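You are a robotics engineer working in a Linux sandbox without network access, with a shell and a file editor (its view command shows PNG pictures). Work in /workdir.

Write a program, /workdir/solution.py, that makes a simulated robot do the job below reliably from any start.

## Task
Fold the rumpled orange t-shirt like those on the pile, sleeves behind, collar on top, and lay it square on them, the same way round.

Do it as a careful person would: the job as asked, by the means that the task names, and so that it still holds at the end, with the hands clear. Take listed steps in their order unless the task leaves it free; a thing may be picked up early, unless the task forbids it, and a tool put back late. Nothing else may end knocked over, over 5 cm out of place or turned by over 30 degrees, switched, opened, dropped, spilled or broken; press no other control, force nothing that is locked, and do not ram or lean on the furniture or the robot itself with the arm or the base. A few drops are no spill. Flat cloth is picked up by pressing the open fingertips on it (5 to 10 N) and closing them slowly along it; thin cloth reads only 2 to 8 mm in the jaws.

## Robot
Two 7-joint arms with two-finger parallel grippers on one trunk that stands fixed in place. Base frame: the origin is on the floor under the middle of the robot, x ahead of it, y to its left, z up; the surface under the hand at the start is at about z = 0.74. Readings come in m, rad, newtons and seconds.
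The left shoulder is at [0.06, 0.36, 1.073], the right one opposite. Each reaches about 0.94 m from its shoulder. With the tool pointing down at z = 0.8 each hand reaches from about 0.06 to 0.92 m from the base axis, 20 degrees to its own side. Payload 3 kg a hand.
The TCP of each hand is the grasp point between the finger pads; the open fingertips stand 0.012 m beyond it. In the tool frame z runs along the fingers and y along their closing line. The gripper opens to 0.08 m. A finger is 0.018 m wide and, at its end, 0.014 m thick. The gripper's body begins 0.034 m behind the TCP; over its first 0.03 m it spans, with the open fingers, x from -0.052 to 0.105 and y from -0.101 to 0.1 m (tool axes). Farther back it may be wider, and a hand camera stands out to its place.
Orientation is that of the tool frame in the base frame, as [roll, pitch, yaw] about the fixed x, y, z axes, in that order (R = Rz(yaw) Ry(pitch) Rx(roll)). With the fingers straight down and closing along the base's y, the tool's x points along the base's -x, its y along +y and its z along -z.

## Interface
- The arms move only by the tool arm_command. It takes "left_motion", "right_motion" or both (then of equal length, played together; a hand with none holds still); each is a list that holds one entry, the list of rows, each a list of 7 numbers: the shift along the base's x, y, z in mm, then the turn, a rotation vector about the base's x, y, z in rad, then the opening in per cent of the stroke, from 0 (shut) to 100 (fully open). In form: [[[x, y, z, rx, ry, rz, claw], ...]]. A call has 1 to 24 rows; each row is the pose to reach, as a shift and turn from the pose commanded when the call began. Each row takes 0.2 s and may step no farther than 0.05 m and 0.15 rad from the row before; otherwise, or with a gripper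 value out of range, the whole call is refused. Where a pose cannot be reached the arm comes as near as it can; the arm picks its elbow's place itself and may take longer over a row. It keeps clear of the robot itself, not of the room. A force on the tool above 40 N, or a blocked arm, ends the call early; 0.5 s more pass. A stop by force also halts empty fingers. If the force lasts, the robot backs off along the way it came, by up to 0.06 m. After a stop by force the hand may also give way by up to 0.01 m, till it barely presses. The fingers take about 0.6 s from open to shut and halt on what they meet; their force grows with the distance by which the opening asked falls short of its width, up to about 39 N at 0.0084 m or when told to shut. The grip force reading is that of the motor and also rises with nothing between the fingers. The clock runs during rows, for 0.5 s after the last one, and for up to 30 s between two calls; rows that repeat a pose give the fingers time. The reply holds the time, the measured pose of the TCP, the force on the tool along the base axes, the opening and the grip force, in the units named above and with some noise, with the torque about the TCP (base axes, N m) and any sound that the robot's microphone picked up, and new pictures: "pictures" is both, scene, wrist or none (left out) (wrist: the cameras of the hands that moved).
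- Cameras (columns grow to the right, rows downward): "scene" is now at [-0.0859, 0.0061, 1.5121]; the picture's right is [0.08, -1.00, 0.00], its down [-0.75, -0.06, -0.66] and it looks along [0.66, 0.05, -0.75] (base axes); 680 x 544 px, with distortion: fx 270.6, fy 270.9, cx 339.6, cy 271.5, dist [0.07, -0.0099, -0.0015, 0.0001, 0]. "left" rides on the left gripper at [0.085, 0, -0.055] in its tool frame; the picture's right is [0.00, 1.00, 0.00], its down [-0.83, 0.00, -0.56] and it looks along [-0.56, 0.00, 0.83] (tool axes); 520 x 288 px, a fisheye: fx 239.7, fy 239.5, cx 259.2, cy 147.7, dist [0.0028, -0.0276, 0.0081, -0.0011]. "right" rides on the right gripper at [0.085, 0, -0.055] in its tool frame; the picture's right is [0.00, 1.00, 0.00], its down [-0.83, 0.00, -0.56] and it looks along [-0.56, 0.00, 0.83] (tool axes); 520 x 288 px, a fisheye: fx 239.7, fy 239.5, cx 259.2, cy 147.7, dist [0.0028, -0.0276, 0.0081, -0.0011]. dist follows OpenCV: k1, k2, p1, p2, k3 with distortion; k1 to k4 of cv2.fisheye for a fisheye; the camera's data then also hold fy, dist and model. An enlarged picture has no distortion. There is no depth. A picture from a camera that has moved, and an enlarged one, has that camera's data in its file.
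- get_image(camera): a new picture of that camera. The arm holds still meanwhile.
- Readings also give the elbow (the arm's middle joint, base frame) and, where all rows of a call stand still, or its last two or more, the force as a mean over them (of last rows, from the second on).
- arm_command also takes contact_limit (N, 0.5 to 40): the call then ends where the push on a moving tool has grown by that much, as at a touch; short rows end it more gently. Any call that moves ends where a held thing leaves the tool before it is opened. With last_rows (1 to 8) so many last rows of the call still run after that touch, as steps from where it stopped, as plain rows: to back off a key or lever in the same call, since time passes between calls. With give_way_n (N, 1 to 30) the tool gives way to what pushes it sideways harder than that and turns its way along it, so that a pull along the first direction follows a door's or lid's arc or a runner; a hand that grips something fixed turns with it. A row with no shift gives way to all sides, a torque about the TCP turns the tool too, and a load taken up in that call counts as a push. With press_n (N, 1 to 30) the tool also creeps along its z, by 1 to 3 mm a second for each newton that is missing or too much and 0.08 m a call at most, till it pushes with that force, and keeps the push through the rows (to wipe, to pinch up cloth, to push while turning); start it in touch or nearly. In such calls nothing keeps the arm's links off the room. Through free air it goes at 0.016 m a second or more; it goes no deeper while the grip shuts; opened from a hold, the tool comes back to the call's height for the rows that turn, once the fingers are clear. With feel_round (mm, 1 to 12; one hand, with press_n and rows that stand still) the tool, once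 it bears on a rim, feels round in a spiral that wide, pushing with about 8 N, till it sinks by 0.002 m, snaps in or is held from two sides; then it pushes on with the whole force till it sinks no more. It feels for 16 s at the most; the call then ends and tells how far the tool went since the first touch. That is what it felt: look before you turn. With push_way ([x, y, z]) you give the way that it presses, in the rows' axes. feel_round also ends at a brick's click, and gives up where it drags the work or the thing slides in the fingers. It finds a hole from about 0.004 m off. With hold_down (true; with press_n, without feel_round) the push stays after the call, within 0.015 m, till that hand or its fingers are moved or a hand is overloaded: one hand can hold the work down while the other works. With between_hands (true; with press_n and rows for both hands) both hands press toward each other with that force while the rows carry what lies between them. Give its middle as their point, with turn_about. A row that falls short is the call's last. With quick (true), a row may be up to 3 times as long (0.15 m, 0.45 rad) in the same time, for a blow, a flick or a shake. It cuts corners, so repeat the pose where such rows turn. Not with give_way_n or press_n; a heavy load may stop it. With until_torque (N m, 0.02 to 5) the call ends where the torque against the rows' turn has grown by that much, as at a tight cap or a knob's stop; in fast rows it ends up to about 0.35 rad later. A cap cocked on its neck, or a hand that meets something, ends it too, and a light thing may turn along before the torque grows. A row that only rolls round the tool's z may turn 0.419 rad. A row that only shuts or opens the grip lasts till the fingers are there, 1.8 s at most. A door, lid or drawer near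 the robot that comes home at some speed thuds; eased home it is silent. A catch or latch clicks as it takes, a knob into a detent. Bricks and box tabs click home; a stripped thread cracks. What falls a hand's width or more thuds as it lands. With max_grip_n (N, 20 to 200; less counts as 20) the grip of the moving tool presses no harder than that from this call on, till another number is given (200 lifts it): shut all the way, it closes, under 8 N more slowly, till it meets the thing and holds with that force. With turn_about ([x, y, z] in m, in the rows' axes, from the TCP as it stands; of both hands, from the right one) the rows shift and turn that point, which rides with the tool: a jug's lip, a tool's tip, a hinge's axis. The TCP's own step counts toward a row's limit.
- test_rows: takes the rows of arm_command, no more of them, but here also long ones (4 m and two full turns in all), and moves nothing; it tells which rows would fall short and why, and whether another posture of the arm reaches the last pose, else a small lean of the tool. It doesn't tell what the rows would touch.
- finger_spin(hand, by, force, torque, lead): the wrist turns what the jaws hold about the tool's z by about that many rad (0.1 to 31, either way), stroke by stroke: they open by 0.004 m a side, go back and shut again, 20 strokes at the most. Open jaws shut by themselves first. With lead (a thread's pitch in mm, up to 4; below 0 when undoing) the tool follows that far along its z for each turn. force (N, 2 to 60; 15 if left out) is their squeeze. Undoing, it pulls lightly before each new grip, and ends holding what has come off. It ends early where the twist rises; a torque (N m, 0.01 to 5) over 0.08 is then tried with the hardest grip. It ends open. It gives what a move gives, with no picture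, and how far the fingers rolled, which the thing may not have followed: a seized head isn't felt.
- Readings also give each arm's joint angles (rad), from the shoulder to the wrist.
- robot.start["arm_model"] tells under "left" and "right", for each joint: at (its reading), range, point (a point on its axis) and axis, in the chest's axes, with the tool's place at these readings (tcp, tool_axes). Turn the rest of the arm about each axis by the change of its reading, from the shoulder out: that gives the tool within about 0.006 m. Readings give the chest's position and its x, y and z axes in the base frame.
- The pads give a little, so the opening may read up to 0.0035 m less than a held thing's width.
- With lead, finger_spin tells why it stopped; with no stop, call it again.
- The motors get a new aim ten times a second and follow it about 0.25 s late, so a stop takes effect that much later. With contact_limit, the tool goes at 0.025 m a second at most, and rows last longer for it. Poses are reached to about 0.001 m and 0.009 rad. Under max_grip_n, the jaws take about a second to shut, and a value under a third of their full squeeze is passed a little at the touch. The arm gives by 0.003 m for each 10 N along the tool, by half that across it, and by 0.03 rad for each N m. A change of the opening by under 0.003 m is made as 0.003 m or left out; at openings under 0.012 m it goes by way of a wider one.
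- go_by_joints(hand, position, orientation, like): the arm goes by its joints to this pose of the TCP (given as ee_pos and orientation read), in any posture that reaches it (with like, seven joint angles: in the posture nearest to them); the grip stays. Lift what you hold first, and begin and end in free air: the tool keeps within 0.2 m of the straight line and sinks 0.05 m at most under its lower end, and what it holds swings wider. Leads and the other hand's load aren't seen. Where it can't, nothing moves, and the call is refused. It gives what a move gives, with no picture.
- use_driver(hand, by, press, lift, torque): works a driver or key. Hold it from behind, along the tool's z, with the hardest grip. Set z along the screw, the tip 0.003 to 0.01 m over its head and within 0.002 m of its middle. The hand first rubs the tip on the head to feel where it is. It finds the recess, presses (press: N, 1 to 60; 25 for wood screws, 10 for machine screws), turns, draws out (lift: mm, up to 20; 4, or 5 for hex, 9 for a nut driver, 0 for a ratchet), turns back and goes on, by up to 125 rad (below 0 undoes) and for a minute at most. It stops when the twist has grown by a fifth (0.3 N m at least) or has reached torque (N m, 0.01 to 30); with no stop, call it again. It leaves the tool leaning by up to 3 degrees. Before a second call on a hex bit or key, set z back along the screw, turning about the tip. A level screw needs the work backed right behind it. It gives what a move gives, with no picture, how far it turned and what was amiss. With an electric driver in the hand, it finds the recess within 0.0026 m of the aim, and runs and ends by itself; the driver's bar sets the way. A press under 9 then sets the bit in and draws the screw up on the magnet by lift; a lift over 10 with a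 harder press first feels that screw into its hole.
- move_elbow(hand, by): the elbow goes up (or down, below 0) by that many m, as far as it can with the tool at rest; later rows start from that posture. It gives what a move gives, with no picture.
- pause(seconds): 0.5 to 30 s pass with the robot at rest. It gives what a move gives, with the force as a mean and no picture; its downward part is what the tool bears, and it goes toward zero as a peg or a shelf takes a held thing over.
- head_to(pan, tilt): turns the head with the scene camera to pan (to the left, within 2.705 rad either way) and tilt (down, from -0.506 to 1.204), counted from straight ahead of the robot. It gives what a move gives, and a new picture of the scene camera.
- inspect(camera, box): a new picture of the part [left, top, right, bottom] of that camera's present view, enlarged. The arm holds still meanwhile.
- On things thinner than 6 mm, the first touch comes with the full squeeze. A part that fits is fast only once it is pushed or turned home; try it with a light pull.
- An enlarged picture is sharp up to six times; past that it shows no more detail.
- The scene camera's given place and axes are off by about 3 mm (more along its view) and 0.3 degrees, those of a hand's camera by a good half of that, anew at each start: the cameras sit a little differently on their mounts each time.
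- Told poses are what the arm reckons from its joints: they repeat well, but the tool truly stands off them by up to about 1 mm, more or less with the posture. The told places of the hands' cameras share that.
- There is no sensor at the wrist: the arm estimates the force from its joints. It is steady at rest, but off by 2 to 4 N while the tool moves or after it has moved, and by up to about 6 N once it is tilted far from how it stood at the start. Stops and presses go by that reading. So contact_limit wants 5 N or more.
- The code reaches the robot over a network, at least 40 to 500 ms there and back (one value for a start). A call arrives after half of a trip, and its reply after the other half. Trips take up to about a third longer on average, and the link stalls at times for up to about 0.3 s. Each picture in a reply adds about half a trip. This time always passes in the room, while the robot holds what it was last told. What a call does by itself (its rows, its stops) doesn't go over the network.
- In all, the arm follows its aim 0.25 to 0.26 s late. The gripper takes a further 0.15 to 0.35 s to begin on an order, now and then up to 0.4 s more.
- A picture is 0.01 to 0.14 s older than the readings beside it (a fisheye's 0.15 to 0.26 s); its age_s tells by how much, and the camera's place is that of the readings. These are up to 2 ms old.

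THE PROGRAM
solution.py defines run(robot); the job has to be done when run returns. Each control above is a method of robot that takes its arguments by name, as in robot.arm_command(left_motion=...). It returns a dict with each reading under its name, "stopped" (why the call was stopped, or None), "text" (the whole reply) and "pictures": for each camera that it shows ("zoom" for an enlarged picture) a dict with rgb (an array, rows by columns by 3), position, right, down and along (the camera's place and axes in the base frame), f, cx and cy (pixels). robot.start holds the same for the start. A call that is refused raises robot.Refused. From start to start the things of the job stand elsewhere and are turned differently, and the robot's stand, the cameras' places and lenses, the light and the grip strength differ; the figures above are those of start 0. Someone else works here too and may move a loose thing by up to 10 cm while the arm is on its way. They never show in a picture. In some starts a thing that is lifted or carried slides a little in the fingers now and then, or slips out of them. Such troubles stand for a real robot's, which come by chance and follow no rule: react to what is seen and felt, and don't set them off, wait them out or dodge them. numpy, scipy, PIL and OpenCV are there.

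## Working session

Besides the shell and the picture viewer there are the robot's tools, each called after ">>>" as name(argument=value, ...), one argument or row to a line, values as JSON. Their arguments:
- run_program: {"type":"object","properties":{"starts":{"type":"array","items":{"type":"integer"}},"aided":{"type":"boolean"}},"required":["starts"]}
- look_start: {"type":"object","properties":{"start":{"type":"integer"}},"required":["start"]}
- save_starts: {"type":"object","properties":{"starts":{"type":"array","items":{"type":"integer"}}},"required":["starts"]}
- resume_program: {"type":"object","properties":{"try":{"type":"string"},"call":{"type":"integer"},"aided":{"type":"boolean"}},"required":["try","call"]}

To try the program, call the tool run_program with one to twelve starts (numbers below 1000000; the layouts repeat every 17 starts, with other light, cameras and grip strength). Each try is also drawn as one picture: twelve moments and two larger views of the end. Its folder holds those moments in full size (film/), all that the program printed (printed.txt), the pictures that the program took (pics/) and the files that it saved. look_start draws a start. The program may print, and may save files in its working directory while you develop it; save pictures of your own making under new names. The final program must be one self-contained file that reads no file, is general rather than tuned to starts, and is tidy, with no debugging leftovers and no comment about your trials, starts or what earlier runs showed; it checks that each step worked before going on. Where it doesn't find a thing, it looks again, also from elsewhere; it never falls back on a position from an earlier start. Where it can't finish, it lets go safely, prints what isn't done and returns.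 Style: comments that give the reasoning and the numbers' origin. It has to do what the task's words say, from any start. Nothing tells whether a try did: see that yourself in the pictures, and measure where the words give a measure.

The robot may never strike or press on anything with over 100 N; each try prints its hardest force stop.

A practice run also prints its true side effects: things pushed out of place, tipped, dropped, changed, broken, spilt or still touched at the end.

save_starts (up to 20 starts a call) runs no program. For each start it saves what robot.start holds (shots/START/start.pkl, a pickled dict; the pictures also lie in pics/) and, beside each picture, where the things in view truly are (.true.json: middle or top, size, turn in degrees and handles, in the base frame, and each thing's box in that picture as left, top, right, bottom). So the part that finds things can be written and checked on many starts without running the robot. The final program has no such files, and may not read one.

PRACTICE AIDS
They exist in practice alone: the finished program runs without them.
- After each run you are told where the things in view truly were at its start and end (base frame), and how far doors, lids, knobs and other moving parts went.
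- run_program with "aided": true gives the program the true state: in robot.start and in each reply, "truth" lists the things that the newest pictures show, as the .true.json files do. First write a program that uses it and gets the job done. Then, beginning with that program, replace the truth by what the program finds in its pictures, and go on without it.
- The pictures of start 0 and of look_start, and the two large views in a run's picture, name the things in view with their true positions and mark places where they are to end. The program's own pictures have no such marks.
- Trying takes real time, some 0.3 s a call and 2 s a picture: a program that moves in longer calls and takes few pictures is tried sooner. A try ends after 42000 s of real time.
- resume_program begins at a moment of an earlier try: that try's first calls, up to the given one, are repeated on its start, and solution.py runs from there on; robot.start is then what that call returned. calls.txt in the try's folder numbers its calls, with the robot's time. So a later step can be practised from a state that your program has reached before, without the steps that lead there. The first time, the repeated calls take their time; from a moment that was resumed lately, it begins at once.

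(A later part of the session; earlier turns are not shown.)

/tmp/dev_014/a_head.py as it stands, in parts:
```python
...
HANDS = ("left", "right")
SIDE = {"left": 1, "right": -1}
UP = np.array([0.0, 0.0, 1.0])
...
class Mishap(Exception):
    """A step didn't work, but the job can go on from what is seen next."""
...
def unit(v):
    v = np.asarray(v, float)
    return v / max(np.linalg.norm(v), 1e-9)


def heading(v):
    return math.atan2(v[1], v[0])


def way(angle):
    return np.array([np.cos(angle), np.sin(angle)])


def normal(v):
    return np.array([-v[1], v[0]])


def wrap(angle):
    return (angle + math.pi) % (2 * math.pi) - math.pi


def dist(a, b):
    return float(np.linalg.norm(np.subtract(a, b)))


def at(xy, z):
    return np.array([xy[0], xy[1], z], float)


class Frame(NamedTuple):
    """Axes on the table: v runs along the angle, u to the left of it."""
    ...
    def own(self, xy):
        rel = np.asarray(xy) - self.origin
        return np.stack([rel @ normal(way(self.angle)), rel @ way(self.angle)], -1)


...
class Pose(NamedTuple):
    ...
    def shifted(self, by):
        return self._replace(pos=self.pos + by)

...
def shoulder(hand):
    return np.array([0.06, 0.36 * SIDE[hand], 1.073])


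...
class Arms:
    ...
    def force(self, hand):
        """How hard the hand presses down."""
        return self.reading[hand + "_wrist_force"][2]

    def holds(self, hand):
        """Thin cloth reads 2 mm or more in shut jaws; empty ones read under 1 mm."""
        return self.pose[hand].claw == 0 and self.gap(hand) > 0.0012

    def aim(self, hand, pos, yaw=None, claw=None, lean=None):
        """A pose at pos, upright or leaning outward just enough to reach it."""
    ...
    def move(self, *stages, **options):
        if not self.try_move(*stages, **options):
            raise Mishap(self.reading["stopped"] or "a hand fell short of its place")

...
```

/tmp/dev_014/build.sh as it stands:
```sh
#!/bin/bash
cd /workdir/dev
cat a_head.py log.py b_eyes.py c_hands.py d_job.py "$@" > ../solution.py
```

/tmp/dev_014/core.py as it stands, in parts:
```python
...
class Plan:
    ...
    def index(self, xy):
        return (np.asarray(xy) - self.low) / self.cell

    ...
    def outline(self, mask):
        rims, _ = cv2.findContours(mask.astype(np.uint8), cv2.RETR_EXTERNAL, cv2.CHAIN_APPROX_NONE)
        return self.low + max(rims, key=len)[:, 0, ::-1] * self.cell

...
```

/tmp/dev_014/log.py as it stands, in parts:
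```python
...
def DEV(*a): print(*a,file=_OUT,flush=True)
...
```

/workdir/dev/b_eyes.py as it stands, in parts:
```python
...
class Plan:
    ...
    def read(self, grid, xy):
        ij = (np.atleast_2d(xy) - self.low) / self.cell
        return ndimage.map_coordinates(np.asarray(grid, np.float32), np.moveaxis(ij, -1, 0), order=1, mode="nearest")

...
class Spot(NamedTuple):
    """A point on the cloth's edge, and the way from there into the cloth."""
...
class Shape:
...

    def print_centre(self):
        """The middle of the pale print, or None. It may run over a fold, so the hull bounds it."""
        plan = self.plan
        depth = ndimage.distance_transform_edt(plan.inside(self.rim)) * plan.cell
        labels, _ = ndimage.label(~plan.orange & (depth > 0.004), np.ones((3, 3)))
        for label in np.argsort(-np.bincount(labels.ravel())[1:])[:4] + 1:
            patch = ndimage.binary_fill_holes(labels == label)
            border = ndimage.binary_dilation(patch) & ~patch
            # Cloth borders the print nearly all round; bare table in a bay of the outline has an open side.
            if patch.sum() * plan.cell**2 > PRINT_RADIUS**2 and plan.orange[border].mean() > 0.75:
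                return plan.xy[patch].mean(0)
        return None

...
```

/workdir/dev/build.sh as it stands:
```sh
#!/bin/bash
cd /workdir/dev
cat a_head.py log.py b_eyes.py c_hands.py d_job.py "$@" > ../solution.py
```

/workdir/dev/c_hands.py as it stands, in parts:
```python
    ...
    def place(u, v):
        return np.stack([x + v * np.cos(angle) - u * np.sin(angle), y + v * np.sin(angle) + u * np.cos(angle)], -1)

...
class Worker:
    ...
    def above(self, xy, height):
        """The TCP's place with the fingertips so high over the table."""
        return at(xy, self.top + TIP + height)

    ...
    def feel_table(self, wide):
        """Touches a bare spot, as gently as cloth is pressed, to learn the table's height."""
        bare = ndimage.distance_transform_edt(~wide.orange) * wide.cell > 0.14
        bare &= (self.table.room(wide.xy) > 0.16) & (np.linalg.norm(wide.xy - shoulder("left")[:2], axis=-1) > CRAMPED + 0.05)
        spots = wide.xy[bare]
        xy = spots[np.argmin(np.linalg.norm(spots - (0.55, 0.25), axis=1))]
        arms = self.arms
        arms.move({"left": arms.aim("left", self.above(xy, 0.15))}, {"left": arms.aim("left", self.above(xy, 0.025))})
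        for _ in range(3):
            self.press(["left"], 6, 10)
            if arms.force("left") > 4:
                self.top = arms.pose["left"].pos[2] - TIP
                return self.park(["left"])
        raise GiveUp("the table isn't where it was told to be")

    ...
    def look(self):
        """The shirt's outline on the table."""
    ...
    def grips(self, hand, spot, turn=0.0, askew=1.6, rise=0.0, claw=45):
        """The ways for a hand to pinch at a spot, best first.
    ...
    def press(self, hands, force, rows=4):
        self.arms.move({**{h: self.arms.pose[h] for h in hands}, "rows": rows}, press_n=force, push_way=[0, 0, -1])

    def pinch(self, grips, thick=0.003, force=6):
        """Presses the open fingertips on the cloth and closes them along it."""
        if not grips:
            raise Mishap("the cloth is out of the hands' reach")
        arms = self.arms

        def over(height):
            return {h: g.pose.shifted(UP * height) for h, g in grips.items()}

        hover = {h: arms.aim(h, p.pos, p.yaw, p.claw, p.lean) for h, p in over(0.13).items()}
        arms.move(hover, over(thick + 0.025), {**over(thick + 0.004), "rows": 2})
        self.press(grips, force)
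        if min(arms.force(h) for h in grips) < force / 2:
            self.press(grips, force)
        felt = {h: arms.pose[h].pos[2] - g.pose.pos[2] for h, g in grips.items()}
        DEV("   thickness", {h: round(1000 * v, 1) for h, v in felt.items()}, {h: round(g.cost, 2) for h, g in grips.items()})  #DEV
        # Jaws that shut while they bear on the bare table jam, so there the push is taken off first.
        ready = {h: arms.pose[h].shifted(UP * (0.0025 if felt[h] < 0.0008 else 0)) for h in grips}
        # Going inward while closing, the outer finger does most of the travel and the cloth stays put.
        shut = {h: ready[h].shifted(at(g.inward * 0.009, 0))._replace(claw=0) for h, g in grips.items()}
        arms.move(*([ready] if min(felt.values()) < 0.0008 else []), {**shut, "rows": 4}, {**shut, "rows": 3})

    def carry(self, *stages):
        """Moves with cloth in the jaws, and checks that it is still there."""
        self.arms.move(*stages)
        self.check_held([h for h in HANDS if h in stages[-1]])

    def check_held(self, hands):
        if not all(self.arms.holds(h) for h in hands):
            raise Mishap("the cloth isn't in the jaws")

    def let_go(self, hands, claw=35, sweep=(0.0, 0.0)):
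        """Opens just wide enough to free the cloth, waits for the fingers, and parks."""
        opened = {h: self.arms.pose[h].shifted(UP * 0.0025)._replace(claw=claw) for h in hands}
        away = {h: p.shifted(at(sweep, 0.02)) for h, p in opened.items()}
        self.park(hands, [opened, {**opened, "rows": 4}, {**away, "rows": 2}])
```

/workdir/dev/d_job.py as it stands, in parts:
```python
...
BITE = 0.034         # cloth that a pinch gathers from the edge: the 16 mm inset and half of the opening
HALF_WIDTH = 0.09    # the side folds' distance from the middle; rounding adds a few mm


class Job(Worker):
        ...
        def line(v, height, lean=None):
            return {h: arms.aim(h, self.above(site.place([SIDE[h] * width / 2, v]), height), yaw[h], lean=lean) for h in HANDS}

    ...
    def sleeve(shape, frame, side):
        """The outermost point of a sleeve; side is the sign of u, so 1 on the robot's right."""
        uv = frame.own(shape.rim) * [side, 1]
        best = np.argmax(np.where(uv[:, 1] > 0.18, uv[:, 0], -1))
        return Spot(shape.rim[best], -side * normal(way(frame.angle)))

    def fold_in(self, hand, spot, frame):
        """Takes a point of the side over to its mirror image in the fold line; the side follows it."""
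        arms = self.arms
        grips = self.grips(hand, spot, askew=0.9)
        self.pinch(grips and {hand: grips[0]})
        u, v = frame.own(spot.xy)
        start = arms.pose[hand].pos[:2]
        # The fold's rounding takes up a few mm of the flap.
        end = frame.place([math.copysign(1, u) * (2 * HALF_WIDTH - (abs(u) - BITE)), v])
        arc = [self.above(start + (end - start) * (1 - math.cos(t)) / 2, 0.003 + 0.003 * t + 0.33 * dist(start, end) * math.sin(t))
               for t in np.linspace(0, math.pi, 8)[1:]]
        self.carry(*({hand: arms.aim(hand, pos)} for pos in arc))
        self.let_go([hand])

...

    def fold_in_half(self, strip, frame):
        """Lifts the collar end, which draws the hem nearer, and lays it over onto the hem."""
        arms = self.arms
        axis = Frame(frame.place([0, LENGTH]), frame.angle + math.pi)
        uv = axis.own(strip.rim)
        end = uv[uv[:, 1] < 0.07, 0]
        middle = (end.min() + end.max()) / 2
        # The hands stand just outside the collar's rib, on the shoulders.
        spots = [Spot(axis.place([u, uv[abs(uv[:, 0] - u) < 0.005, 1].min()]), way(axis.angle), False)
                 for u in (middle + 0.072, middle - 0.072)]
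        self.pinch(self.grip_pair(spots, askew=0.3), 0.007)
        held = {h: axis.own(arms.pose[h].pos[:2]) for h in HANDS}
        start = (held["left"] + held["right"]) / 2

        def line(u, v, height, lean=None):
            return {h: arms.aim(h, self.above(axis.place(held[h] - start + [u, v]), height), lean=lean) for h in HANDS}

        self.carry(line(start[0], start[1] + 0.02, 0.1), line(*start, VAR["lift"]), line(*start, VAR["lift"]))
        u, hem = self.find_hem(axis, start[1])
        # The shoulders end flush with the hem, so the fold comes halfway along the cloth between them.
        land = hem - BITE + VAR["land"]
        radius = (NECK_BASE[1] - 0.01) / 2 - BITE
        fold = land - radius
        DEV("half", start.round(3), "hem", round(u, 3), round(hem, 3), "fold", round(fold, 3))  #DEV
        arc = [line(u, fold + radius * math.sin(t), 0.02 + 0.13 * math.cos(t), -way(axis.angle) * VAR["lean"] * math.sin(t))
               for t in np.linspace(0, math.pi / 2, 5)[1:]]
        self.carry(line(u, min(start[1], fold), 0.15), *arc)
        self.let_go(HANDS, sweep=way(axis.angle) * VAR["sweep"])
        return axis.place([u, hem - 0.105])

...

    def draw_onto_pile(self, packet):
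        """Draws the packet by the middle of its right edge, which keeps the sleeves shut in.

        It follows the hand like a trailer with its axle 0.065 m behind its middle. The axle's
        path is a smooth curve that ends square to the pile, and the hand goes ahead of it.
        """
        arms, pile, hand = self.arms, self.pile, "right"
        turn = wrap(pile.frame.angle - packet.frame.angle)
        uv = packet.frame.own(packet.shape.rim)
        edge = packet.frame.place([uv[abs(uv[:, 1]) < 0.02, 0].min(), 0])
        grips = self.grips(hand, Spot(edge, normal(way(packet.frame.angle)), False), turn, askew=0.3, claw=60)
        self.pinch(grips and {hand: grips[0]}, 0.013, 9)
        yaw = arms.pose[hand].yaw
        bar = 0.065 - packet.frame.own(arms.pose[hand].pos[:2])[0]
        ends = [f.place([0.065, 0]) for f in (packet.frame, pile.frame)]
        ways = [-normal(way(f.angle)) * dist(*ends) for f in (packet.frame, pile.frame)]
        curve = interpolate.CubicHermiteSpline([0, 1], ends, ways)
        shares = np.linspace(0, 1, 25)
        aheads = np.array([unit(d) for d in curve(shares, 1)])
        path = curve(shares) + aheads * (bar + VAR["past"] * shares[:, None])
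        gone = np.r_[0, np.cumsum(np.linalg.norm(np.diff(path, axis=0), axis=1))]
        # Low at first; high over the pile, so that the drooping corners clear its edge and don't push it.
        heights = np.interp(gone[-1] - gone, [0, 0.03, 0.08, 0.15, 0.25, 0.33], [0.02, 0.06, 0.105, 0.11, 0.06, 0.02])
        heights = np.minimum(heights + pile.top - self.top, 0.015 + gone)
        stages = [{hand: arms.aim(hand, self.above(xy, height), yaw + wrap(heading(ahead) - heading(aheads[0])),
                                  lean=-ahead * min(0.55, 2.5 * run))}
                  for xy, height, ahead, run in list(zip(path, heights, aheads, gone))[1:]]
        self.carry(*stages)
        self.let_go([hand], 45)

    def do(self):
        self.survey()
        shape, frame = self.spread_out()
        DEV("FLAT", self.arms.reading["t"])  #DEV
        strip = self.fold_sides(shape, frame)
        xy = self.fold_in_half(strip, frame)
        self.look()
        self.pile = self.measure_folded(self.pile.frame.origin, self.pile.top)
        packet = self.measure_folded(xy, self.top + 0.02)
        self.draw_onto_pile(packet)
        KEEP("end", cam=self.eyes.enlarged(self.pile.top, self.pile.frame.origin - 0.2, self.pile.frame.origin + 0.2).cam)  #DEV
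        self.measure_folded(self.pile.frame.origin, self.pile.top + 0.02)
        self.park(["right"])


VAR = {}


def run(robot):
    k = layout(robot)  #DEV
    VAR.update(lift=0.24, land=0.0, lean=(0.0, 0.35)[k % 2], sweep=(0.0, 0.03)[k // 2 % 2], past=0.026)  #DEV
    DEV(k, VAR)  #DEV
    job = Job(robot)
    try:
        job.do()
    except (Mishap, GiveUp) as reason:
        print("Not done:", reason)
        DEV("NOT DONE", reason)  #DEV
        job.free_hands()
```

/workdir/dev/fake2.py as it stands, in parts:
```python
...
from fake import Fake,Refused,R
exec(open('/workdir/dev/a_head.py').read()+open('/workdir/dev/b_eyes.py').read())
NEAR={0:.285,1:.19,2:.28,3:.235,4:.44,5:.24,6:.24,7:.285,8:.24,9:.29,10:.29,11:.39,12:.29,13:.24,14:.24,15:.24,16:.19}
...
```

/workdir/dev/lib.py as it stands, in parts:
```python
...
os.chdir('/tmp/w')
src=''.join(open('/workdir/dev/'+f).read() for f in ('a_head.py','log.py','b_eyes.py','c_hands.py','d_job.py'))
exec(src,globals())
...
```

View /workdir/pics/a.png

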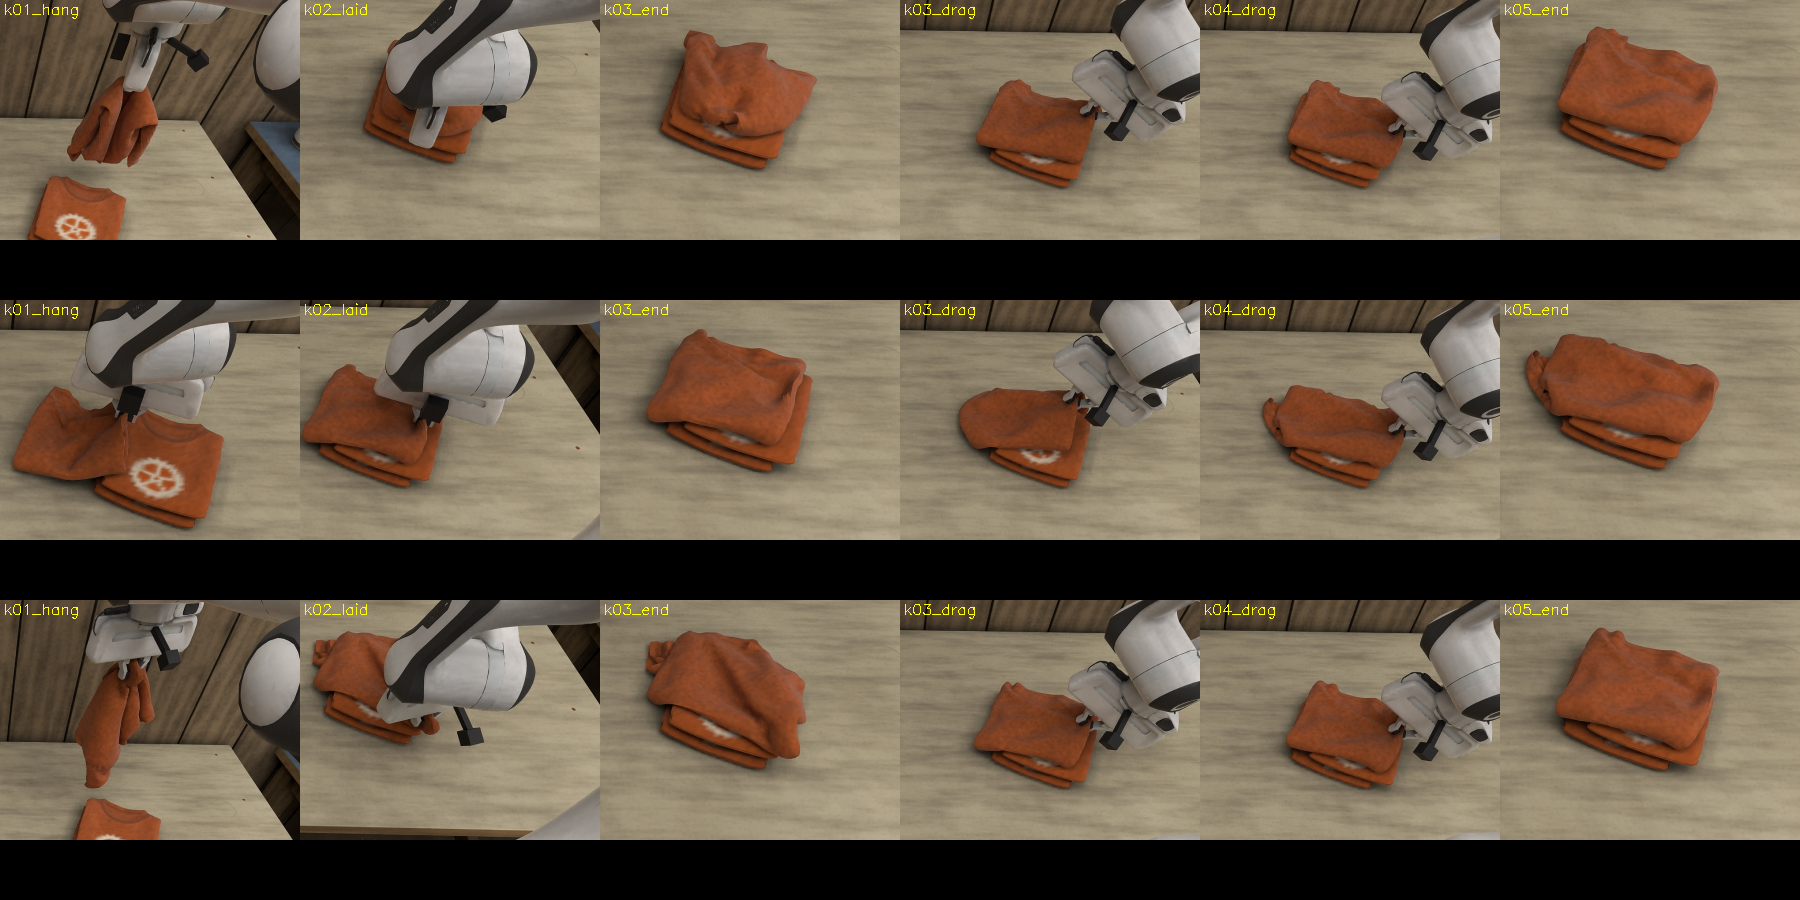

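```bash
cd /workdir/dev; cp -r . /tmp/dev_bak_1 2>/dev/null; python - <<'E'
import re
s=open('c_hands.py').read()
old=s[s.index("    def pinch(self, grips"):s.index("    def carry(self")]
new='''    def pinch(self, grips, thick=0.003):
        """Takes hold of the cloth. A hand that comes up empty tries once more, farther in."""
        if not grips:
            raise Mishap("the cloth is out of the hands' reach")
        arms = self.arms
        high = {h: g.pose.shifted(UP * 0.13) for h, g in grips.items()}
        self.close_on(grips, thick, {h: arms.aim(h, p.pos, p.yaw, p.claw, p.lean) for h, p in high.items()})
        for hand, grip in grips.items():
            if not arms.holds(hand):
                DEV("   REPINCH", hand)  #DEV
                again = grip._replace(pose=grip.pose.shifted(at(grip.inward * 0.008, 0)))
                self.close_on({hand: again}, thick, {hand: again.pose.shifted(UP * (thick + 0.025)), "rows": 4})
        self.check_held(grips)

    def close_on(self, grips, thick, approach):
        """Presses the open fingertips on the cloth with 8 N and closes them along it."""
        arms = self.arms

        def over(height):
            return {h: g.pose.shifted(UP * height) for h, g in grips.items()}

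        arms.move(approach, over(thick + 0.025), {**over(thick + 0.004), "rows": 2})
        self.press(grips, 8)
        if min(arms.force(h) for h in grips) < 5:
            self.press(grips, 8)
        felt = {h: arms.pose[h].pos[2] - g.pose.pos[2] for h, g in grips.items()}
        DEV("   thickness", {h: round(1000 * float(v), 1) for h, v in felt.items()}, {h: round(float(g.cost), 2) for h, g in grips.items()})  #DEV
        # Jaws that shut while they bear on the bare table jam, so there the push is taken off first.
        ready = {h: arms.pose[h].shifted(UP * (0.003 if felt[h] < 0.0003 else 0)) for h in grips}
        # Going inward while closing, the outer finger does most of the travel and the cloth stays put.
        shut = {h: ready[h].shifted(at(g.inward * 0.009, 0))._replace(claw=0) for h, g in grips.items()}
        arms.move(*([ready] if min(felt.values()) < 0.0003 else []), {**shut, "rows": 4}, {**shut, "rows": 3})

'''
s=s.replace(old,new)
open('c_hands.py','w').write(s)
E
grep -h thickness /workdir/runs/01[45]_start*/full.txt | sed 's/np.float64//g' | grep -o "^ *thickness {[^}]*}" | grep -o "([-0-9.]*)" | tr -d '()' | sort -n | tr '\n' ' '; echo; grep -h -B1 -A3 "thickness" /workdir/runs/015_start3/full.txt | grep -v "^      T" | cut -c1-330 | sed -n '1,4p;$p'; grep -n "MISHAP\|NOT DONE" /workdir/runs/01[45]_start*/full.txt | cut -c1-200
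```

```text
1.5 1.8 1.8 1.8 1.9 1.9 1.9 1.9 1.9 1.9 1.9 1.9 2.0 2.0 2.0 2.1 2.1 2.1 2.1 2.1 2.1 2.1 2.2 2.2 2.2 2.2 2.2 2.2 2.2 2.3 2.3 2.3 2.3 2.3 2.3 2.3 2.3 2.3 2.3 2.4 2.4 2.4 2.4 2.4 2.4 2.4 2.4 2.4 2.4 2.4 2.4 2.4 2.4 2.5 2.5 2.5 2.5 2.5 2.6 2.6 2.6 2.6 2.6 2.7 2.7 2.7 2.7 2.8 2.8 2.9 2.9 2.9 2.9 3.0 3.0 3.0 3.0 3.0 3.0 3.0 3.1 3.1 3.1 3.2 3.3 3.4 3.5 3.5 3.5 3.7 3.8 3.8 3.9 3.9 3.9 3.9 4.0 4.0 4.0 4.0 4.1 4.2 4.2 4.2 4.3 4.3 4.3 4.3 4.3 4.4 4.4 4.5 4.5 4.6 4.7 4.7 4.7 4.7 4.7 4.8 4.9 5.0 5.0 5.1 5.2 5.3 5.3 5.3 5.3 5.4 5.5 6.1 6.1 6.2 6.3 6.3 6.5 6.8 7.4 7.4 7.4 7.5 7.5 7.6 8.2 8.6 8.7 8.7 8.8 8.8 8.9 9.1 9.3 9.3 9.3 9.4 9.5 9.6 10.2 10.6 11.8 11.9 12.4 
   thickness {'left': np.float64(10.6)} {'left': np.float64(0.08)}
[166s t=29.4] 7 rows   | l [0.5623, 0.105, 0.7628] err=1 yaw=-1.54 lean=0.00 F=[-1.0, -1.5, 2.2] gap=0.0 g=12.6 q=[0.2, 0.6, 0.3, 2.1, -0.4, 0.4, -0.8]
[193s t=30.7] 3 rows   | l [0.5621, 0.1051, 0.8894] err=1 yaw=-1.54 lean=0.00 F=[0.0, 0.2, 1.7] gap=0.0 g=12.5 q=[0.1, 0.3, 0.4, 2.2, -0.2, 0.7, -0.9]
--
[1437s t=144.9] 8 rows   | l [0.3752, 0.1551, 0.9906] err=2 yaw=-1.61 lean=0.00 F=[-1.9, -0.7, 0.8] gap=0.0 g=0.3 q=[0.0, -0.5, 0.6, 2.7, 0.3, 0.9, -1.3] | r [0.3799, 0.0104, 0.9902] err=2 yaw=1.53 lean=0.00 F=[-1.8, -1.6, -0.9] gap=0.0031 g=6.4 q=[0.6, -0.1, 0.3, 2.4, 0.0, 0.8, -0.7]
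/workdir/runs/014_start0/full.txt:64:[861s t=67.5] 7 rows {'contact_limit': 6} NOT DONE | l [0.5872, 0.2559, 1.172] err=24 yaw=-0.05 lean=0.00 F=[1.3, -3.6, -0.8] gap=0.0029 g=11.6 q=[-0.0, -0.1, 0.2,
/workdir/runs/014_start0/full.txt:103:[1893s t=108.8] 7 rows {'contact_limit': 6} NOT DONE | l [0.4419, 0.1964, 0.7786] err=26 yaw=0.01 lean=0.00 F=[2.6, -3.4, 1.2] gap=0.0041 g=38.7 q=[0.2, 0.3, 0.2,
/workdir/runs/014_start0/full.txt:112:NOT DONE the shirt didn't stay flat
/workdir/runs/014_start1/full.txt:64:[839s t=59.8] 7 rows {'contact_limit': 6} NOT DONE | l [0.6003, 0.3008, 1.1724] err=33 yaw=-0.06 lean=0.00 F=[-0.8, -4.5, 0.6] gap=0.004 g=21.3 q=[-0.0, -0.1, 0.1,
/workdir/runs/014_start1/full.txt:105:[1885s t=101.8] 9 rows {'contact_limit': 6} NOT DONE | l [0.4878, 0.2751, 0.7775] err=39 yaw=-0.13 lean=0.00 F=[-0.8, -4.9, -0.5] gap=0.0058 g=4.1 q=[0.1, 0.4, 0.
/workdir/runs/014_start1/full.txt:114:NOT DONE the shirt didn't stay flat
/workdir/runs/014_start11/full.txt:64:[910s t=78.0] 6 rows {'contact_limit': 6} NOT DONE | l [0.64, 0.2731, 1.1724] err=17 yaw=0.34 lean=0.00 F=[-0.4, -2.6, 0.9] gap=0.0026 g=12.8 q=[0.0, 0.1, 0.1, 1.
/workdir/runs/014_start11/full.txt:158:NOT DONE the shirt didn't stay flat
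/workdir/runs/014_start14/full.txt:63:[865s t=70.3] 8 rows {'contact_limit': 6} NOT DONE | l [0.6269, 0.339, 1.1712] err=35 yaw=0.02 lean=0.00 F=[1.1, -6.0, 0.5] gap=0.0028 g=15.5 q=[-0.2, 0.0, 0.2, 1
/workdir/runs/014_start14/full.txt:168:[3066s t=197.2] 8 rows {'contact_limit': 6} NOT DONE | l [0.4954, 0.3258, 0.777] err=3 yaw=-0.09 lean=0.00 F=[-1.0, -4.4, -1.1] gap=0.0028 g=13.0 q=[-0.1, 0.4, 0
/workdir/runs/014_start14/full.txt:189:[3297s t=219.2] 9 rows {'contact_limit': 6} NOT DONE | l [0.4375, 0.265, 0.7774] err=6 yaw=0.06 lean=0.00 F=[-0.5, -1.5, -2.0] gap=0.0028 g=14.8 q=[-0.0, 0.3, 0.
/workdir/runs/014_start14/full.txt:198:NOT DONE the shirt didn't stay flat
/workdir/runs/014_start16/full.txt:62:[937s t=63.6] 7 rows {'contact_limit': 6} NOT DONE | l [0.5675, 0.2769, 1.172] err=43 yaw=0.02 lean=0.00 F=[0.0, -5.8, 1.0] gap=0.0029 g=36.3 q=[0.1, -0.2, 0.1, 2
/workdir/runs/014_start16/full.txt:101:[2043s t=106.2] 8 rows {'contact_limit': 6} NOT DONE | l [0.4518, 0.2423, 0.7784] err=40 yaw=-0.03 lean=0.00 F=[-1.4, -6.6, 0.2] gap=0.007 g=9.6 q=[0.2, 0.3, 0.1
/workdir/runs/014_start16/full.txt:110:NOT DONE the shirt didn't stay flat
/workdir/runs/014_start2/full.txt:17:NOT DONE no print shows on top of the folded shirt
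/workdir/runs/014_start3/full.txt:111:[1981s t=110.8] 6 rows {'contact_limit': 6} NOT DONE | l [0.5946, 0.3388, 1.1719] err=11 yaw=-0.01 lean=0.00 F=[-1.0, -5.0, -1.6] gap=0.0026 g=23.9 q=[-0.5, -0.1,
/workdir/runs/014_start3/full.txt:181:NOT DONE the shirt could not be spread out
/workdir/runs/014_start4/full.txt:64:[862s t=73.0] 7 rows {'contact_limit': 6} NOT DONE | l [0.6896, 0.2573, 1.1739] err=23 yaw=0.02 lean=0.00 F=[-0.5, -2.5, 1.0] gap=0.0025 g=30.6 q=[0.1, 0.2, 0.0, 1
/workdir/runs/014_start4/full.txt:113:[2076s t=128.4] 9 rows {'contact_limit': 6} NOT DONE | l [0.6892, 0.2373, 1.1731] err=43 yaw=-0.41 lean=0.00 F=[-0.3, -3.3, 0.6] gap=0.0027 g=29.8 q=[0.1, 0.3, 0.
/workdir/runs/014_start4/full.txt:162:[2907s t=183.7] 8 rows {'contact_limit': 6} NOT DONE | l [0.6891, 0.2312, 1.1723] err=49 yaw=-0.38 lean=0.00 F=[-0.5, -2.3, 0.0] gap=0.0032 g=29.5 q=[0.1, 0.3, 0.
/workdir/runs/014_start4/full.txt:190:NOT DONE the shirt could not be spread out
/workdir/runs/014_start5/full.txt:66:[835s t=68.6] 7 rows {'contact_limit': 6} NOT DONE | l [0.5845, 0.2418, 1.1718] err=38 yaw=-0.21 lean=0.00 F=[0.1, -4.2, -0.9] gap=0.0024 g=44.3 q=[0.2, -0.1, 0.0,
/workdir/runs/014_start5/full.txt:105:[1875s t=110.3] 7 rows {'contact_limit': 6} NOT DONE | l [0.4672, 0.2024, 0.7795] err=39 yaw=-0.03 lean=0.00 F=[-0.1, -3.8, 1.0] gap=0.0037 g=43.9 q=[0.3, 0.3, 0.
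/workdir/runs/014_start5/full.txt:114:NOT DONE the shirt didn't stay flat
/workdir/runs/014_start6/full.txt:64:[911s t=65.2] 11 rows {'contact_limit': 6} NOT DONE | l [0.694, 0.297, 1.1721] err=64 yaw=-0.55 lean=0.00 F=[-2.6, -2.8, -0.9] gap=0.0025 g=15.6 q=[-0.2, 0.3, 0.4,
/workdir/runs/014_start6/full.txt:114:[2035s t=116.5] 8 rows {'contact_limit': 6} NOT DONE | l [0.7121, 0.3219, 1.1719] err=33 yaw=-0.37 lean=0.00 F=[-2.4, -3.7, -1.3] gap=0.0028 g=27.7 q=[0.2, 0.3, -
/workdir/runs/014_start6/full.txt:186:NOT DONE the shirt could not be spread out
/workdir/runs/014_start7/full.txt:41:MISHAP the cloth isn't in the jaws
/workdir/runs/014_start7/full.txt:83:[1196s t=85.3] 9 rows {'contact_limit': 6} NOT DONE | l [0.6049, 0.2787, 1.1716] err=45 yaw=0.26 lean=0.00 F=[-0.8, -4.6, -0.3] gap=0.0034 g=8.8 q=[-0.6, -0.1, 0.7
/workdir/runs/014_start7/full.txt:133:[2581s t=145.5] 8 rows {'contact_limit': 6} NOT DONE | l [0.6068, 0.2934, 1.1721] err=30 yaw=-0.08 lean=0.00 F=[-1.6, -6.7, -2.3] gap=0.0034 g=31.2 q=[0.0, -0.0, 
/workdir/runs/014_start7/full.txt:187:NOT DONE the shirt could not be spread out
/workdir/runs/014_start9/full.txt:65:[869s t=61.6] 7 rows {'contact_limit': 6} NOT DONE | l [0.5965, 0.268, 1.1709] err=42 yaw=0.11 lean=0.00 F=[-0.4, -4.2, -0.8] gap=0.0036 g=21.0 q=[-0.0, -0.1, 0.2,
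/workdir/runs/014_start9/full.txt:104:[1887s t=103.2] 7 rows {'contact_limit': 6} NOT DONE | l [0.4692, 0.2397, 0.778] err=24 yaw=-0.01 lean=0.00 F=[-0.1, -3.6, -0.1] gap=0.0032 g=20.8 q=[0.1, 0.3, 0.
/workdir/runs/014_start9/full.txt:113:NOT DONE the shirt didn't stay flat
/workdir/runs/015_start0/full.txt:62:[595s t=64.2] 7 rows {'contact_limit': 6} NOT DONE | l [0.5871, 0.2418, 1.173] err=38 yaw=0.05 lean=0.00 F=[0.7, -2.3, -0.6] gap=0.0029 g=39.1 q=[-0.0, -0.1, 0.2, 
/workdir/runs/015_start1/full.txt:64:[590s t=60.9] 7 rows {'contact_limit': 6} NOT DONE | l [0.6003, 0.3026, 1.1721] err=31 yaw=0.00 lean=0.00 F=[-1.1, -3.8, 0.6] gap=0.0047 g=5.7 q=[-0.1, -0.1, 0.2, 
/workdir/runs/015_start1/full.txt:165:[1768s t=166.0] 24 rows  NOT DONE | r [0.3249, -0.3828, 0.8802] err=64 yaw=0.09 lean=0.55 F=[-1.1, -1.2, 1.1] gap=0.0058 g=2.2 q=[1.4, -0.7, -1.8, 2.6, 2.9, -0.6,
/workdir/runs/015_start1/full.txt:168:NOT DONE a hand fell short of its place
/workdir/runs/015_start1/full.txt:171:[1842s t=170.7] 24 rows  NOT DONE | r [0.3248, -0.3823, 0.8826] err=109 yaw=4.33 lean=0.00 F=[0.2, -1.0, 1.7] gap=0.0277 g=0.1 q=[1.4, -0.7, -1.7, 2.6, 2.9, -0.6,
/workdir/runs/015_start2/full.txt:62:[530s t=64.1] 6 rows {'contact_limit': 6} NOT DONE | l [0.5888, 0.2595, 1.1722] err=21 yaw=0.22 lean=0.00 F=[0.8, 0.1, -0.3] gap=0.0029 g=20.8 q=[-0.2, -0.1, 0.3, 
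/workdir/runs/015_start2/full.txt:85:[776s t=86.2] 7 rows {'contact_limit': 6} NOT DONE | l [0.5887, 0.2457, 1.1734] err=34 yaw=-0.47 lean=0.00 F=[0.3, -3.8, 1.0] gap=0.0025 g=20.7 q=[-0.0, -0.1, 0.2,
/workdir/runs/015_start3/full.txt:38:MISHAP the cloth isn't in the jaws
/workdir/runs/015_start3/full.txt:79:[677s t=73.6] 9 rows {'contact_limit': 6} NOT DONE | l [0.5942, 0.3007, 1.172] err=49 yaw=-0.12 lean=0.00 F=[-1.0, -5.2, -0.3] gap=0.0035 g=23.7 q=[-0.4, -0.1, 0.5
/workdir/runs/015_start3/full.txt:149:NOT DONE the cloth isn't in the jaws
/workdir/runs/015_start7/full.txt:38:MISHAP the cloth isn't in the jaws
/workdir/runs/015_start7/full.txt:79:[804s t=84.5] 8 rows {'contact_limit': 6} NOT DONE | l [0.6084, 0.3073, 1.171] err=16 yaw=0.23 lean=0.00 F=[-0.7, -4.5, -1.2] gap=0.0021 g=31.2 q=[-0.5, -0.0, 0.6,
/workdir/runs/015_start7/full.txt:102:[1103s t=111.0] 8 rows {'contact_limit': 6} NOT DONE | l [0.6056, 0.2795, 1.1719] err=44 yaw=-0.88 lean=0.00 F=[0.0, -6.1, -1.7] gap=0.0025 g=31.0 q=[-0.4, -0.0, 
```

```bash
cd /workdir/dev; sed -i 's/felt\[h\] < 0.0003/felt[h] < 0.0007/; s/min(felt.values()) < 0.0003/min(felt.values()) < 0.0007/; s/self.press(\["left"\], 6, 10)/self.press(["left"], 8, 10)/; s/if arms.force("left") > 4:/if arms.force("left") > 5:/' c_hands.py
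python - <<'E'
s=open('d_job.py').read()
old=s[s.index("    def fold_in(self"):s.index("    def fold_in_half")]
new='''    def fold_in(self, hand, spot, frame, lying, line, arch):
        """Carries the side's edge from a spot to the mirror image of where it lay flat; the side follows it."""
        arms = self.arms
        grips = self.grips(hand, spot, askew=0.9)
        self.pinch(grips and {hand: grips[0]})
        u, v = frame.own(lying.xy)
        start, end = arms.pose[hand].pos[:2], frame.place([math.copysign(1, u) * (2 * line - (abs(u) - BITE)), v])
        arc = [self.above(start + (end - start) * (1 - math.cos(t)) / 2, 0.003 + 0.003 * t + arch * dist(start, end) * math.sin(t))
               for t in np.linspace(0, math.pi, 8)[1:]]
        self.carry(*({hand: arms.aim(hand, pos)} for pos in arc))
        self.let_go([hand])
        return self.look()

    def fold_sides(self, flat, frame):
        """Folds both sides onto the back, each first at the hem and then by its sleeve; returns the strip's outline."""
        shape = flat
        for hand in HANDS:
            side = -SIDE[hand]
            edge = shape.edge(frame, side, VAR["hem_v"])
            shape = self.fold_in(hand, edge, frame, edge, VAR["hem_line"], 0.5)
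            shape = self.fold_in(hand, self.sleeve(shape, frame, side), frame, self.sleeve(flat, frame, side), VAR["line"], 0.33)
        for side in (-1, 1):  #DEV
            DEV("side", side, [round(float(abs(frame.own(shape.edge(frame, side, v).xy)[0])), 3) for v in (0.02, 0.06, 0.1, 0.15, 0.2, 0.25, 0.3, 0.35, 0.385)])  #DEV
        return shape

'''
s=s.replace(old,new)
old=s[s.index("    def draw_onto_pile"):s.index("    def do(self)")]
new='''    def draw_onto_pile(self, packet):
        """Draws the packet by its right edge, which keeps the sleeves shut in.

        It follows the hand like a trailer. The hand takes it so far from the edge's middle that
        the axle's path is a circular arc which ends square to the pile, and goes ahead of the axle.
        """
        arms, pile, hand = self.arms, self.pile, "right"
        turn = wrap(pile.frame.angle - packet.frame.angle)
        slant = wrap(heading(packet.frame.origin - pile.frame.origin) - turn / 2 - packet.frame.angle - math.pi / 2)
        edge = packet.shape.edge(packet.frame, -1, float(np.clip(0.07 * math.tan(slant), -0.035, 0.035)))
        grips = self.grips(hand, edge, turn, askew=0.3, claw=60)
        self.pinch(grips and {hand: grips[0]}, 0.013)
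        yaw = arms.pose[hand].yaw
        held = packet.frame.own(arms.pose[hand].pos[:2])
        axle = -unit(held) * AXLE
        ends = [f.place(axle) for f in (packet.frame, pile.frame)]
        ways = [unit(f.place(held) - f.origin) * dist(*ends) for f in (packet.frame, pile.frame)]
        curve = interpolate.CubicHermiteSpline([0, 1], ends, ways)
        shares = np.linspace(0, 1, 21)
        aheads = np.array([unit(d) for d in curve(shares, 1)])
        path = curve(shares) + aheads * (dist(held, axle) + VAR["past"] * shares[:, None])
        gone = np.r_[0, np.cumsum(np.linalg.norm(np.diff(path, axis=0), axis=1))]
        # The hand stays low, except while the drooping corners must clear the pile's edge.
        H = VAR["high"]
        heights = np.interp(gone[-1] - gone, [0, 0.06, 0.11, 0.19, 0.27, 0.34], [0.02, 0.04, H, H, 0.01, -0.015])
        heights = np.minimum(heights + pile.top - self.top, 0.012 + gone)
        DEV("drag", round(slant, 2), held.round(3), round(gone[-1], 3))  #DEV
        stages = []
        for xy, height, ahead, run in list(zip(path, heights, aheads, gone))[1:]:
            # The fingers lean back along the cloth, so that its edge isn't bent up. Near the shoulder the wrist can't.
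            room = np.interp(dist(xy, shoulder(hand)[:2]), [0.3, 0.42], [0.1, 0.55])
            lean = -normal(way(packet.frame.angle + wrap(heading(ahead) - heading(aheads[0])))) * -min(room, 2.5 * run)
            stages.append({hand: arms.aim(hand, self.above(xy, height), yaw + wrap(heading(ahead) - heading(aheads[0])), lean=lean)})
        self.carry(*stages)
        self.let_go([hand], 45)

'''
s=s.replace(old,new)
s=s.replace('''HALF_WIDTH = 0.09    # the side folds' distance from the middle; rounding adds a few mm
''','''AXLE = 0.07          # a dragged packet turns about a point this far behind its middle
''')
s=s.replace('''        def line(u, v, height, lean=None):
            return {h: arms.aim(h, self.above(axis.place(held[h] - start + [u, v]), height), lean=lean) for h in HANDS}
''','''        def line(u, v, height, lean=None):
            return {h: arms.aim(h, self.above(axis.place(held[h] - start + [u + SIDE[h] * VAR["spread"], v]), height), lean=lean) for h in HANDS}
''')
old=s[s.index("    VAR.update("):s.index("    DEV(k, VAR)")]
s=s.replace(old,'''    VAR.update(lift=0.24, land=0.018, lean=0.35, sweep=0.03, past=0.026, hem_v=0.05, hem_line=0.084, line=0.09, spread=0.0, high=0.075)  #DEV
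    VAR.update(VARY(k))  #DEV
''')
s=s.replace("VAR = {}\n","VAR = {}\n\n\ndef VARY(k):  #DEV\n    return dict(high=(0.06, 0.075, 0.09)[k % 3], spread=(0.0, 0.004)[k % 2], hem_v=(0.035, 0.055)[k // 2 % 2])  #DEV\n")
open('d_job.py','w').write(s)
s=open('b_eyes.py').read()
s=s.replace('''    def print_centre(self):''','''    def edge(self, frame, side, v):
        """The outline's outermost point at v; side is the sign of u."""
        uv = frame.own(self.rim)
        level = abs(uv[:, 1] - v) < max(0.005, abs(uv[:, 1] - v).min() + 0.001)
        return Spot(frame.place([side * (side * uv[level, 0]).max(), v]), -side * normal(way(frame.angle)), False)

    def print_centre(self):''')
open('b_eyes.py','w').write(s)
E
cat fake2.py | head -75
```

```text
"""Kinematic stand-in with a drawn shirt that goes through the stages."""
import sys,pickle,json,runpy,os
sys.path.insert(0,'/workdir/dev')
from fake import Fake,Refused,R
exec(open('/workdir/dev/a_head.py').read()+open('/workdir/dev/b_eyes.py').read())
NEAR={0:.285,1:.19,2:.28,3:.235,4:.44,5:.24,6:.24,7:.285,8:.24,9:.29,10:.29,11:.39,12:.29,13:.24,14:.24,15:.24,16:.19}
FULL=mirrored([(0,0),HEM_CORNER,(0.161,0.25),(0.2,0.249),SLEEVE_TIP,(0.144,0.392),SHOULDER,(0.08,0.414),NECK_BASE,(0.049,0.433),(0.034,0.425),(0.018,0.421),(0,0.42)])
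RECT=lambda w,l:mirrored([(w/2,l/2),(w/2,-l/2)])
DISC=lambda r:way(np.arange(0,6.28,0.3)).T*r
class F2(Fake):
    def __init__(s,k):
        super().__init__(k); s.table=find_table(s.start['pictures']['scene']); T=s.start['truth']
        p=[t for t in T if 'yaw' in t][0]; s.pile=Frame(np.array(p['centre'][:2]),math.radians(p['yaw']+90))
        c=np.array([t for t in T if 'neck' in t][0]['centre'][:2]); s.cloth=[(c+DISC(0.1),0.743,None)]; s.stage='heap'; s.shut={h:False for h in HANDS}; s.minfar=9
    def draw(s,cam):
        im=np.full(cam['rgb'].shape,60,np.uint8); t=s.table
        def poly(p,z,col):
            p=sampled(np.vstack([p,p[:1]]),0.004); cv2.fillPoly(im,[np.round(project(cam,np.c_[p,np.full(len(p),z)])*16).astype(np.int32)],col,cv2.LINE_AA,4)
        if cam.get('model')=='fisheye': im[:]=(170,160,140)
        else: poly(np.array([[t.near,t.right],[t.far,t.right],[t.far,t.left],[t.near,t.left]]),0.74,(170,160,140))
        O=(160,72,35)
        for z in(0.742,0.76,0.782): poly(s.pile.place(RECT(0.189,0.229)),z,O)
        poly(s.pile.place(DISC(0.044)+[0,-0.059]),0.782,(220,210,200))
        for p,z,pr in s.cloth:
            poly(p,z,O)
            if pr is not None: poly(pr+DISC(0.044),z,(220,210,200))
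        return {**cam,'rgb':im}
    def cam(s,name):
        c=dict(s.start['pictures'][name])
        if name!='scene':
            r=R.from_euler('xyz',s.r[name+'_orientation'])
            c.update(position=s.r[name+'_ee_pos']+r.apply([0.085,0,-0.055]),right=r.apply([0,1,0]),down=r.apply(unit([-0.83,0,-0.56])),along=r.apply(unit([-0.56,0,0.83])))
        return c
    def get_image(s,camera): return {'pictures':{camera:s.draw(s.cam(camera))},'stopped':None}
    def head_to(s,pan,tilt): return {**s.r,'pictures':{'scene':s.draw(s.cam('scene'))}}
    def inspect(s,camera,box):
        assert box[2]>box[0] and box[3]>box[1]
        c=s.cam(camera); k=min(680/(box[2]-box[0]+8),545/(box[3]-box[1]+8)); c.pop('dist'); c.pop('model')
        c.update(f=c['f']*k,fy=c['f']*k,cx=(c['cx']-box[0]+4)*k,cy=(c['cy']-box[1]+4)*k)
        return {'pictures':{'zoom':s.draw(c)},'stopped':None}
    def go_by_joints(s,**k): return s.r
    def arm_command(s,**kw):
        before={h:np.array(s.r[h+'_ee_pos'][:2]) for h in HANDS}
        r=super().arm_command(**kw); rel=[]
        for h in HANDS:
            if h+'_motion' in kw:
                now=kw[h+'_motion'][0][-1][6]<1
                if s.shut[h] and not now: rel.append(h)
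                s.shut[h]=now
        L,Rr=before['left'],before['right']; mid=(L+Rr)/2; a=heading(L-Rr)-math.pi/2
        if s.stage=='side2' and all(s.shut.values()) and r['left_ee_pos'][2]>0.9:
            s.cloth=[(Frame(mid,a).place(RECT(0.18,0.24)+[0,0.12]),0.748,None)]
        if not rel:
            s.came=np.array(r['left_ee_pos'][:2])-L; return r
        nxt={'heap':'rope','rope':'diag','diag':'nohem','nohem':'droop','droop':'flat','flat':'side1','side1':'side2','side2':'packet','packet':'placed','placed':'placed'}[s.stage]; s.stage=nxt; print('  stage',nxt,r['t'])
        P=FULL.copy(); z=0.743; pr=None
        if nxt=='rope': P=Frame(before[rel[0]],heading(s.came)).place(DISC(1)*[0.07,0.25]-[0,0.23])
        if nxt=='diag': P[:,1]=np.maximum(P[:,1],0.2); P=Frame(mid,a+0.5).place(P-[0.06,0.2])
        if nxt=='nohem': P[:,1]=np.minimum(P[:,1],0.37); P=Frame(mid,a+math.pi).place(P-[0,0.367])
        if nxt=='droop': s.fr=Frame(mid+way(a)*0.024,a+math.pi); P[:,0]=np.clip(P[:,0],-0.21,0.21); P=s.fr.place(P)
        if nxt=='flat': P=s.fr.place(P)
        if nxt=='side1': P[:,0]=np.maximum(P[:,0],-0.092); P=s.fr.place(P)
        if nxt=='side2': P[:,0]=np.clip(P[:,0],-0.092,0.092); P=s.fr.place(P)
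        if nxt=='packet': f=Frame(mid-way(a)*0.07,a); P=f.place(RECT(0.18,0.23)); z=0.76; pr=f.place([0,-0.055])
        if nxt=='placed': f=s.pile; P=f.place(RECT(0.19,0.22)); z=0.8; pr=f.place([0,-0.055])
        s.cloth=[(P,z,pr)]; return r
if __name__=='__main__':
    os.makedirs('/tmp/fk',exist_ok=True); os.chdir('/tmp/fk')
    for k in [int(a) for a in sys.argv[1:] if a.isdigit()]:
        print('=====',k); runpy.run_path('/workdir/solution.py')['run'](F2(k)); os.system(f'cp full.txt full{k}.txt')
```

```bash
cd /workdir/dev; python - <<'E'
s=open('fake2.py').read()
s=s.replace("'nohem':'droop','droop':'flat','flat':'side1','side1':'side2',","'nohem':'flat','flat':'hem1','hem1':'side1','side1':'hem2','hem2':'side2',")
s=s.replace("        if nxt=='droop': s.fr=Frame(mid+way(a)*0.024,a+math.pi); P[:,0]=np.clip(P[:,0],-0.21,0.21); P=s.fr.place(P)\n        if nxt=='flat': P=s.fr.place(P)\n","        if nxt=='flat': s.fr=Frame(mid+way(a)*0.024,a+math.pi)\n        if nxt in('flat','hem1'): P=s.fr.place(P)\n")
s=s.replace("if nxt=='side1':","if nxt in('side1','hem2'):")
open('fake2.py','w').write(s)
s=open('d_job.py').read()
s=s.replace("lean = -normal(way(packet.frame.angle + wrap(heading(ahead) - heading(aheads[0])))) * -min(room, 2.5 * run)","lean = normal(way(packet.frame.angle + wrap(heading(ahead) - heading(aheads[0])))) * min(room, 2.5 * run)")
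open('d_job.py','w').write(s)
E
./build.sh; time python fake2.py 0 1 2 3 4 5 6 8 9 11 14 16 2>&1 | grep -v "stage \(rope\|diag\|nohem\|hem\|side\|flat\|packet\)" | tail -40; grep -h "^drag\|^site" /tmp/fk/full*.txt | head -30
```

```text
===== 0
  stage placed 198.3
===== 1
  stage placed 197.7
===== 2
  stage placed 197.9
===== 3
  stage placed 199.1
===== 4
  stage placed 224.1
===== 5
  stage placed 198.9
===== 6
  stage placed 205.6
===== 8
  stage placed 198.9
===== 9
  stage placed 198.1
===== 11
  stage placed 202.6
===== 14
  stage placed 201.5
===== 16
  stage placed 198.9
site 0.327 0.01 -0.0 0.155
drag 0.03 [-0.066  0.002] 0.494
site 0.337 0.01 -0.0 0.035
drag -0.28 [-0.064 -0.02 ] 0.478
site 0.327 0.08 -0.1 0.324
drag -0.48 [-0.065 -0.035] 0.498
site 0.34 0.03 -0.0 0.037
site 0.34 0.03 -0.0 0.037
site 0.34 0.03 -0.0 0.037
site 0.387 0.02 -0.0 0.093
drag 0.08 [-0.065  0.006] 0.483
site 0.356 0.13 -0.2 0.063
site 0.355 0.12 -0.1 0.119
site 0.365 0.14 -0.1 0.083
drag 0.07 [-0.065  0.005] 0.516
site 0.352 0.1 -0.1 0.05
site 0.327 0.01 -0.0 0.155
drag 0.03 [-0.066  0.002] 0.494
site 0.339 0.0 -0.0 0.034
drag 0.37 [-0.065  0.027] 0.522
site 0.351 0.08 -0.0 0.055
drag -0.07 [-0.064 -0.005] 0.508
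site 0.435 0.0 -0.0 0.187
drag 0.05 [-0.065  0.004] 0.45
site 0.335 0.0 -0.0 0.034
drag 0.32 [-0.065  0.023] 0.544
site 0.375 0.26 -0.6 0.167
drag 0.19 [-0.065  0.014] 0.393
site 0.339 0.08 -0.1 0.057
site 0.341 0.01 -0.0 0.048
real	0m21.549s
user	0m21.122s
sys	0m0.552s
```

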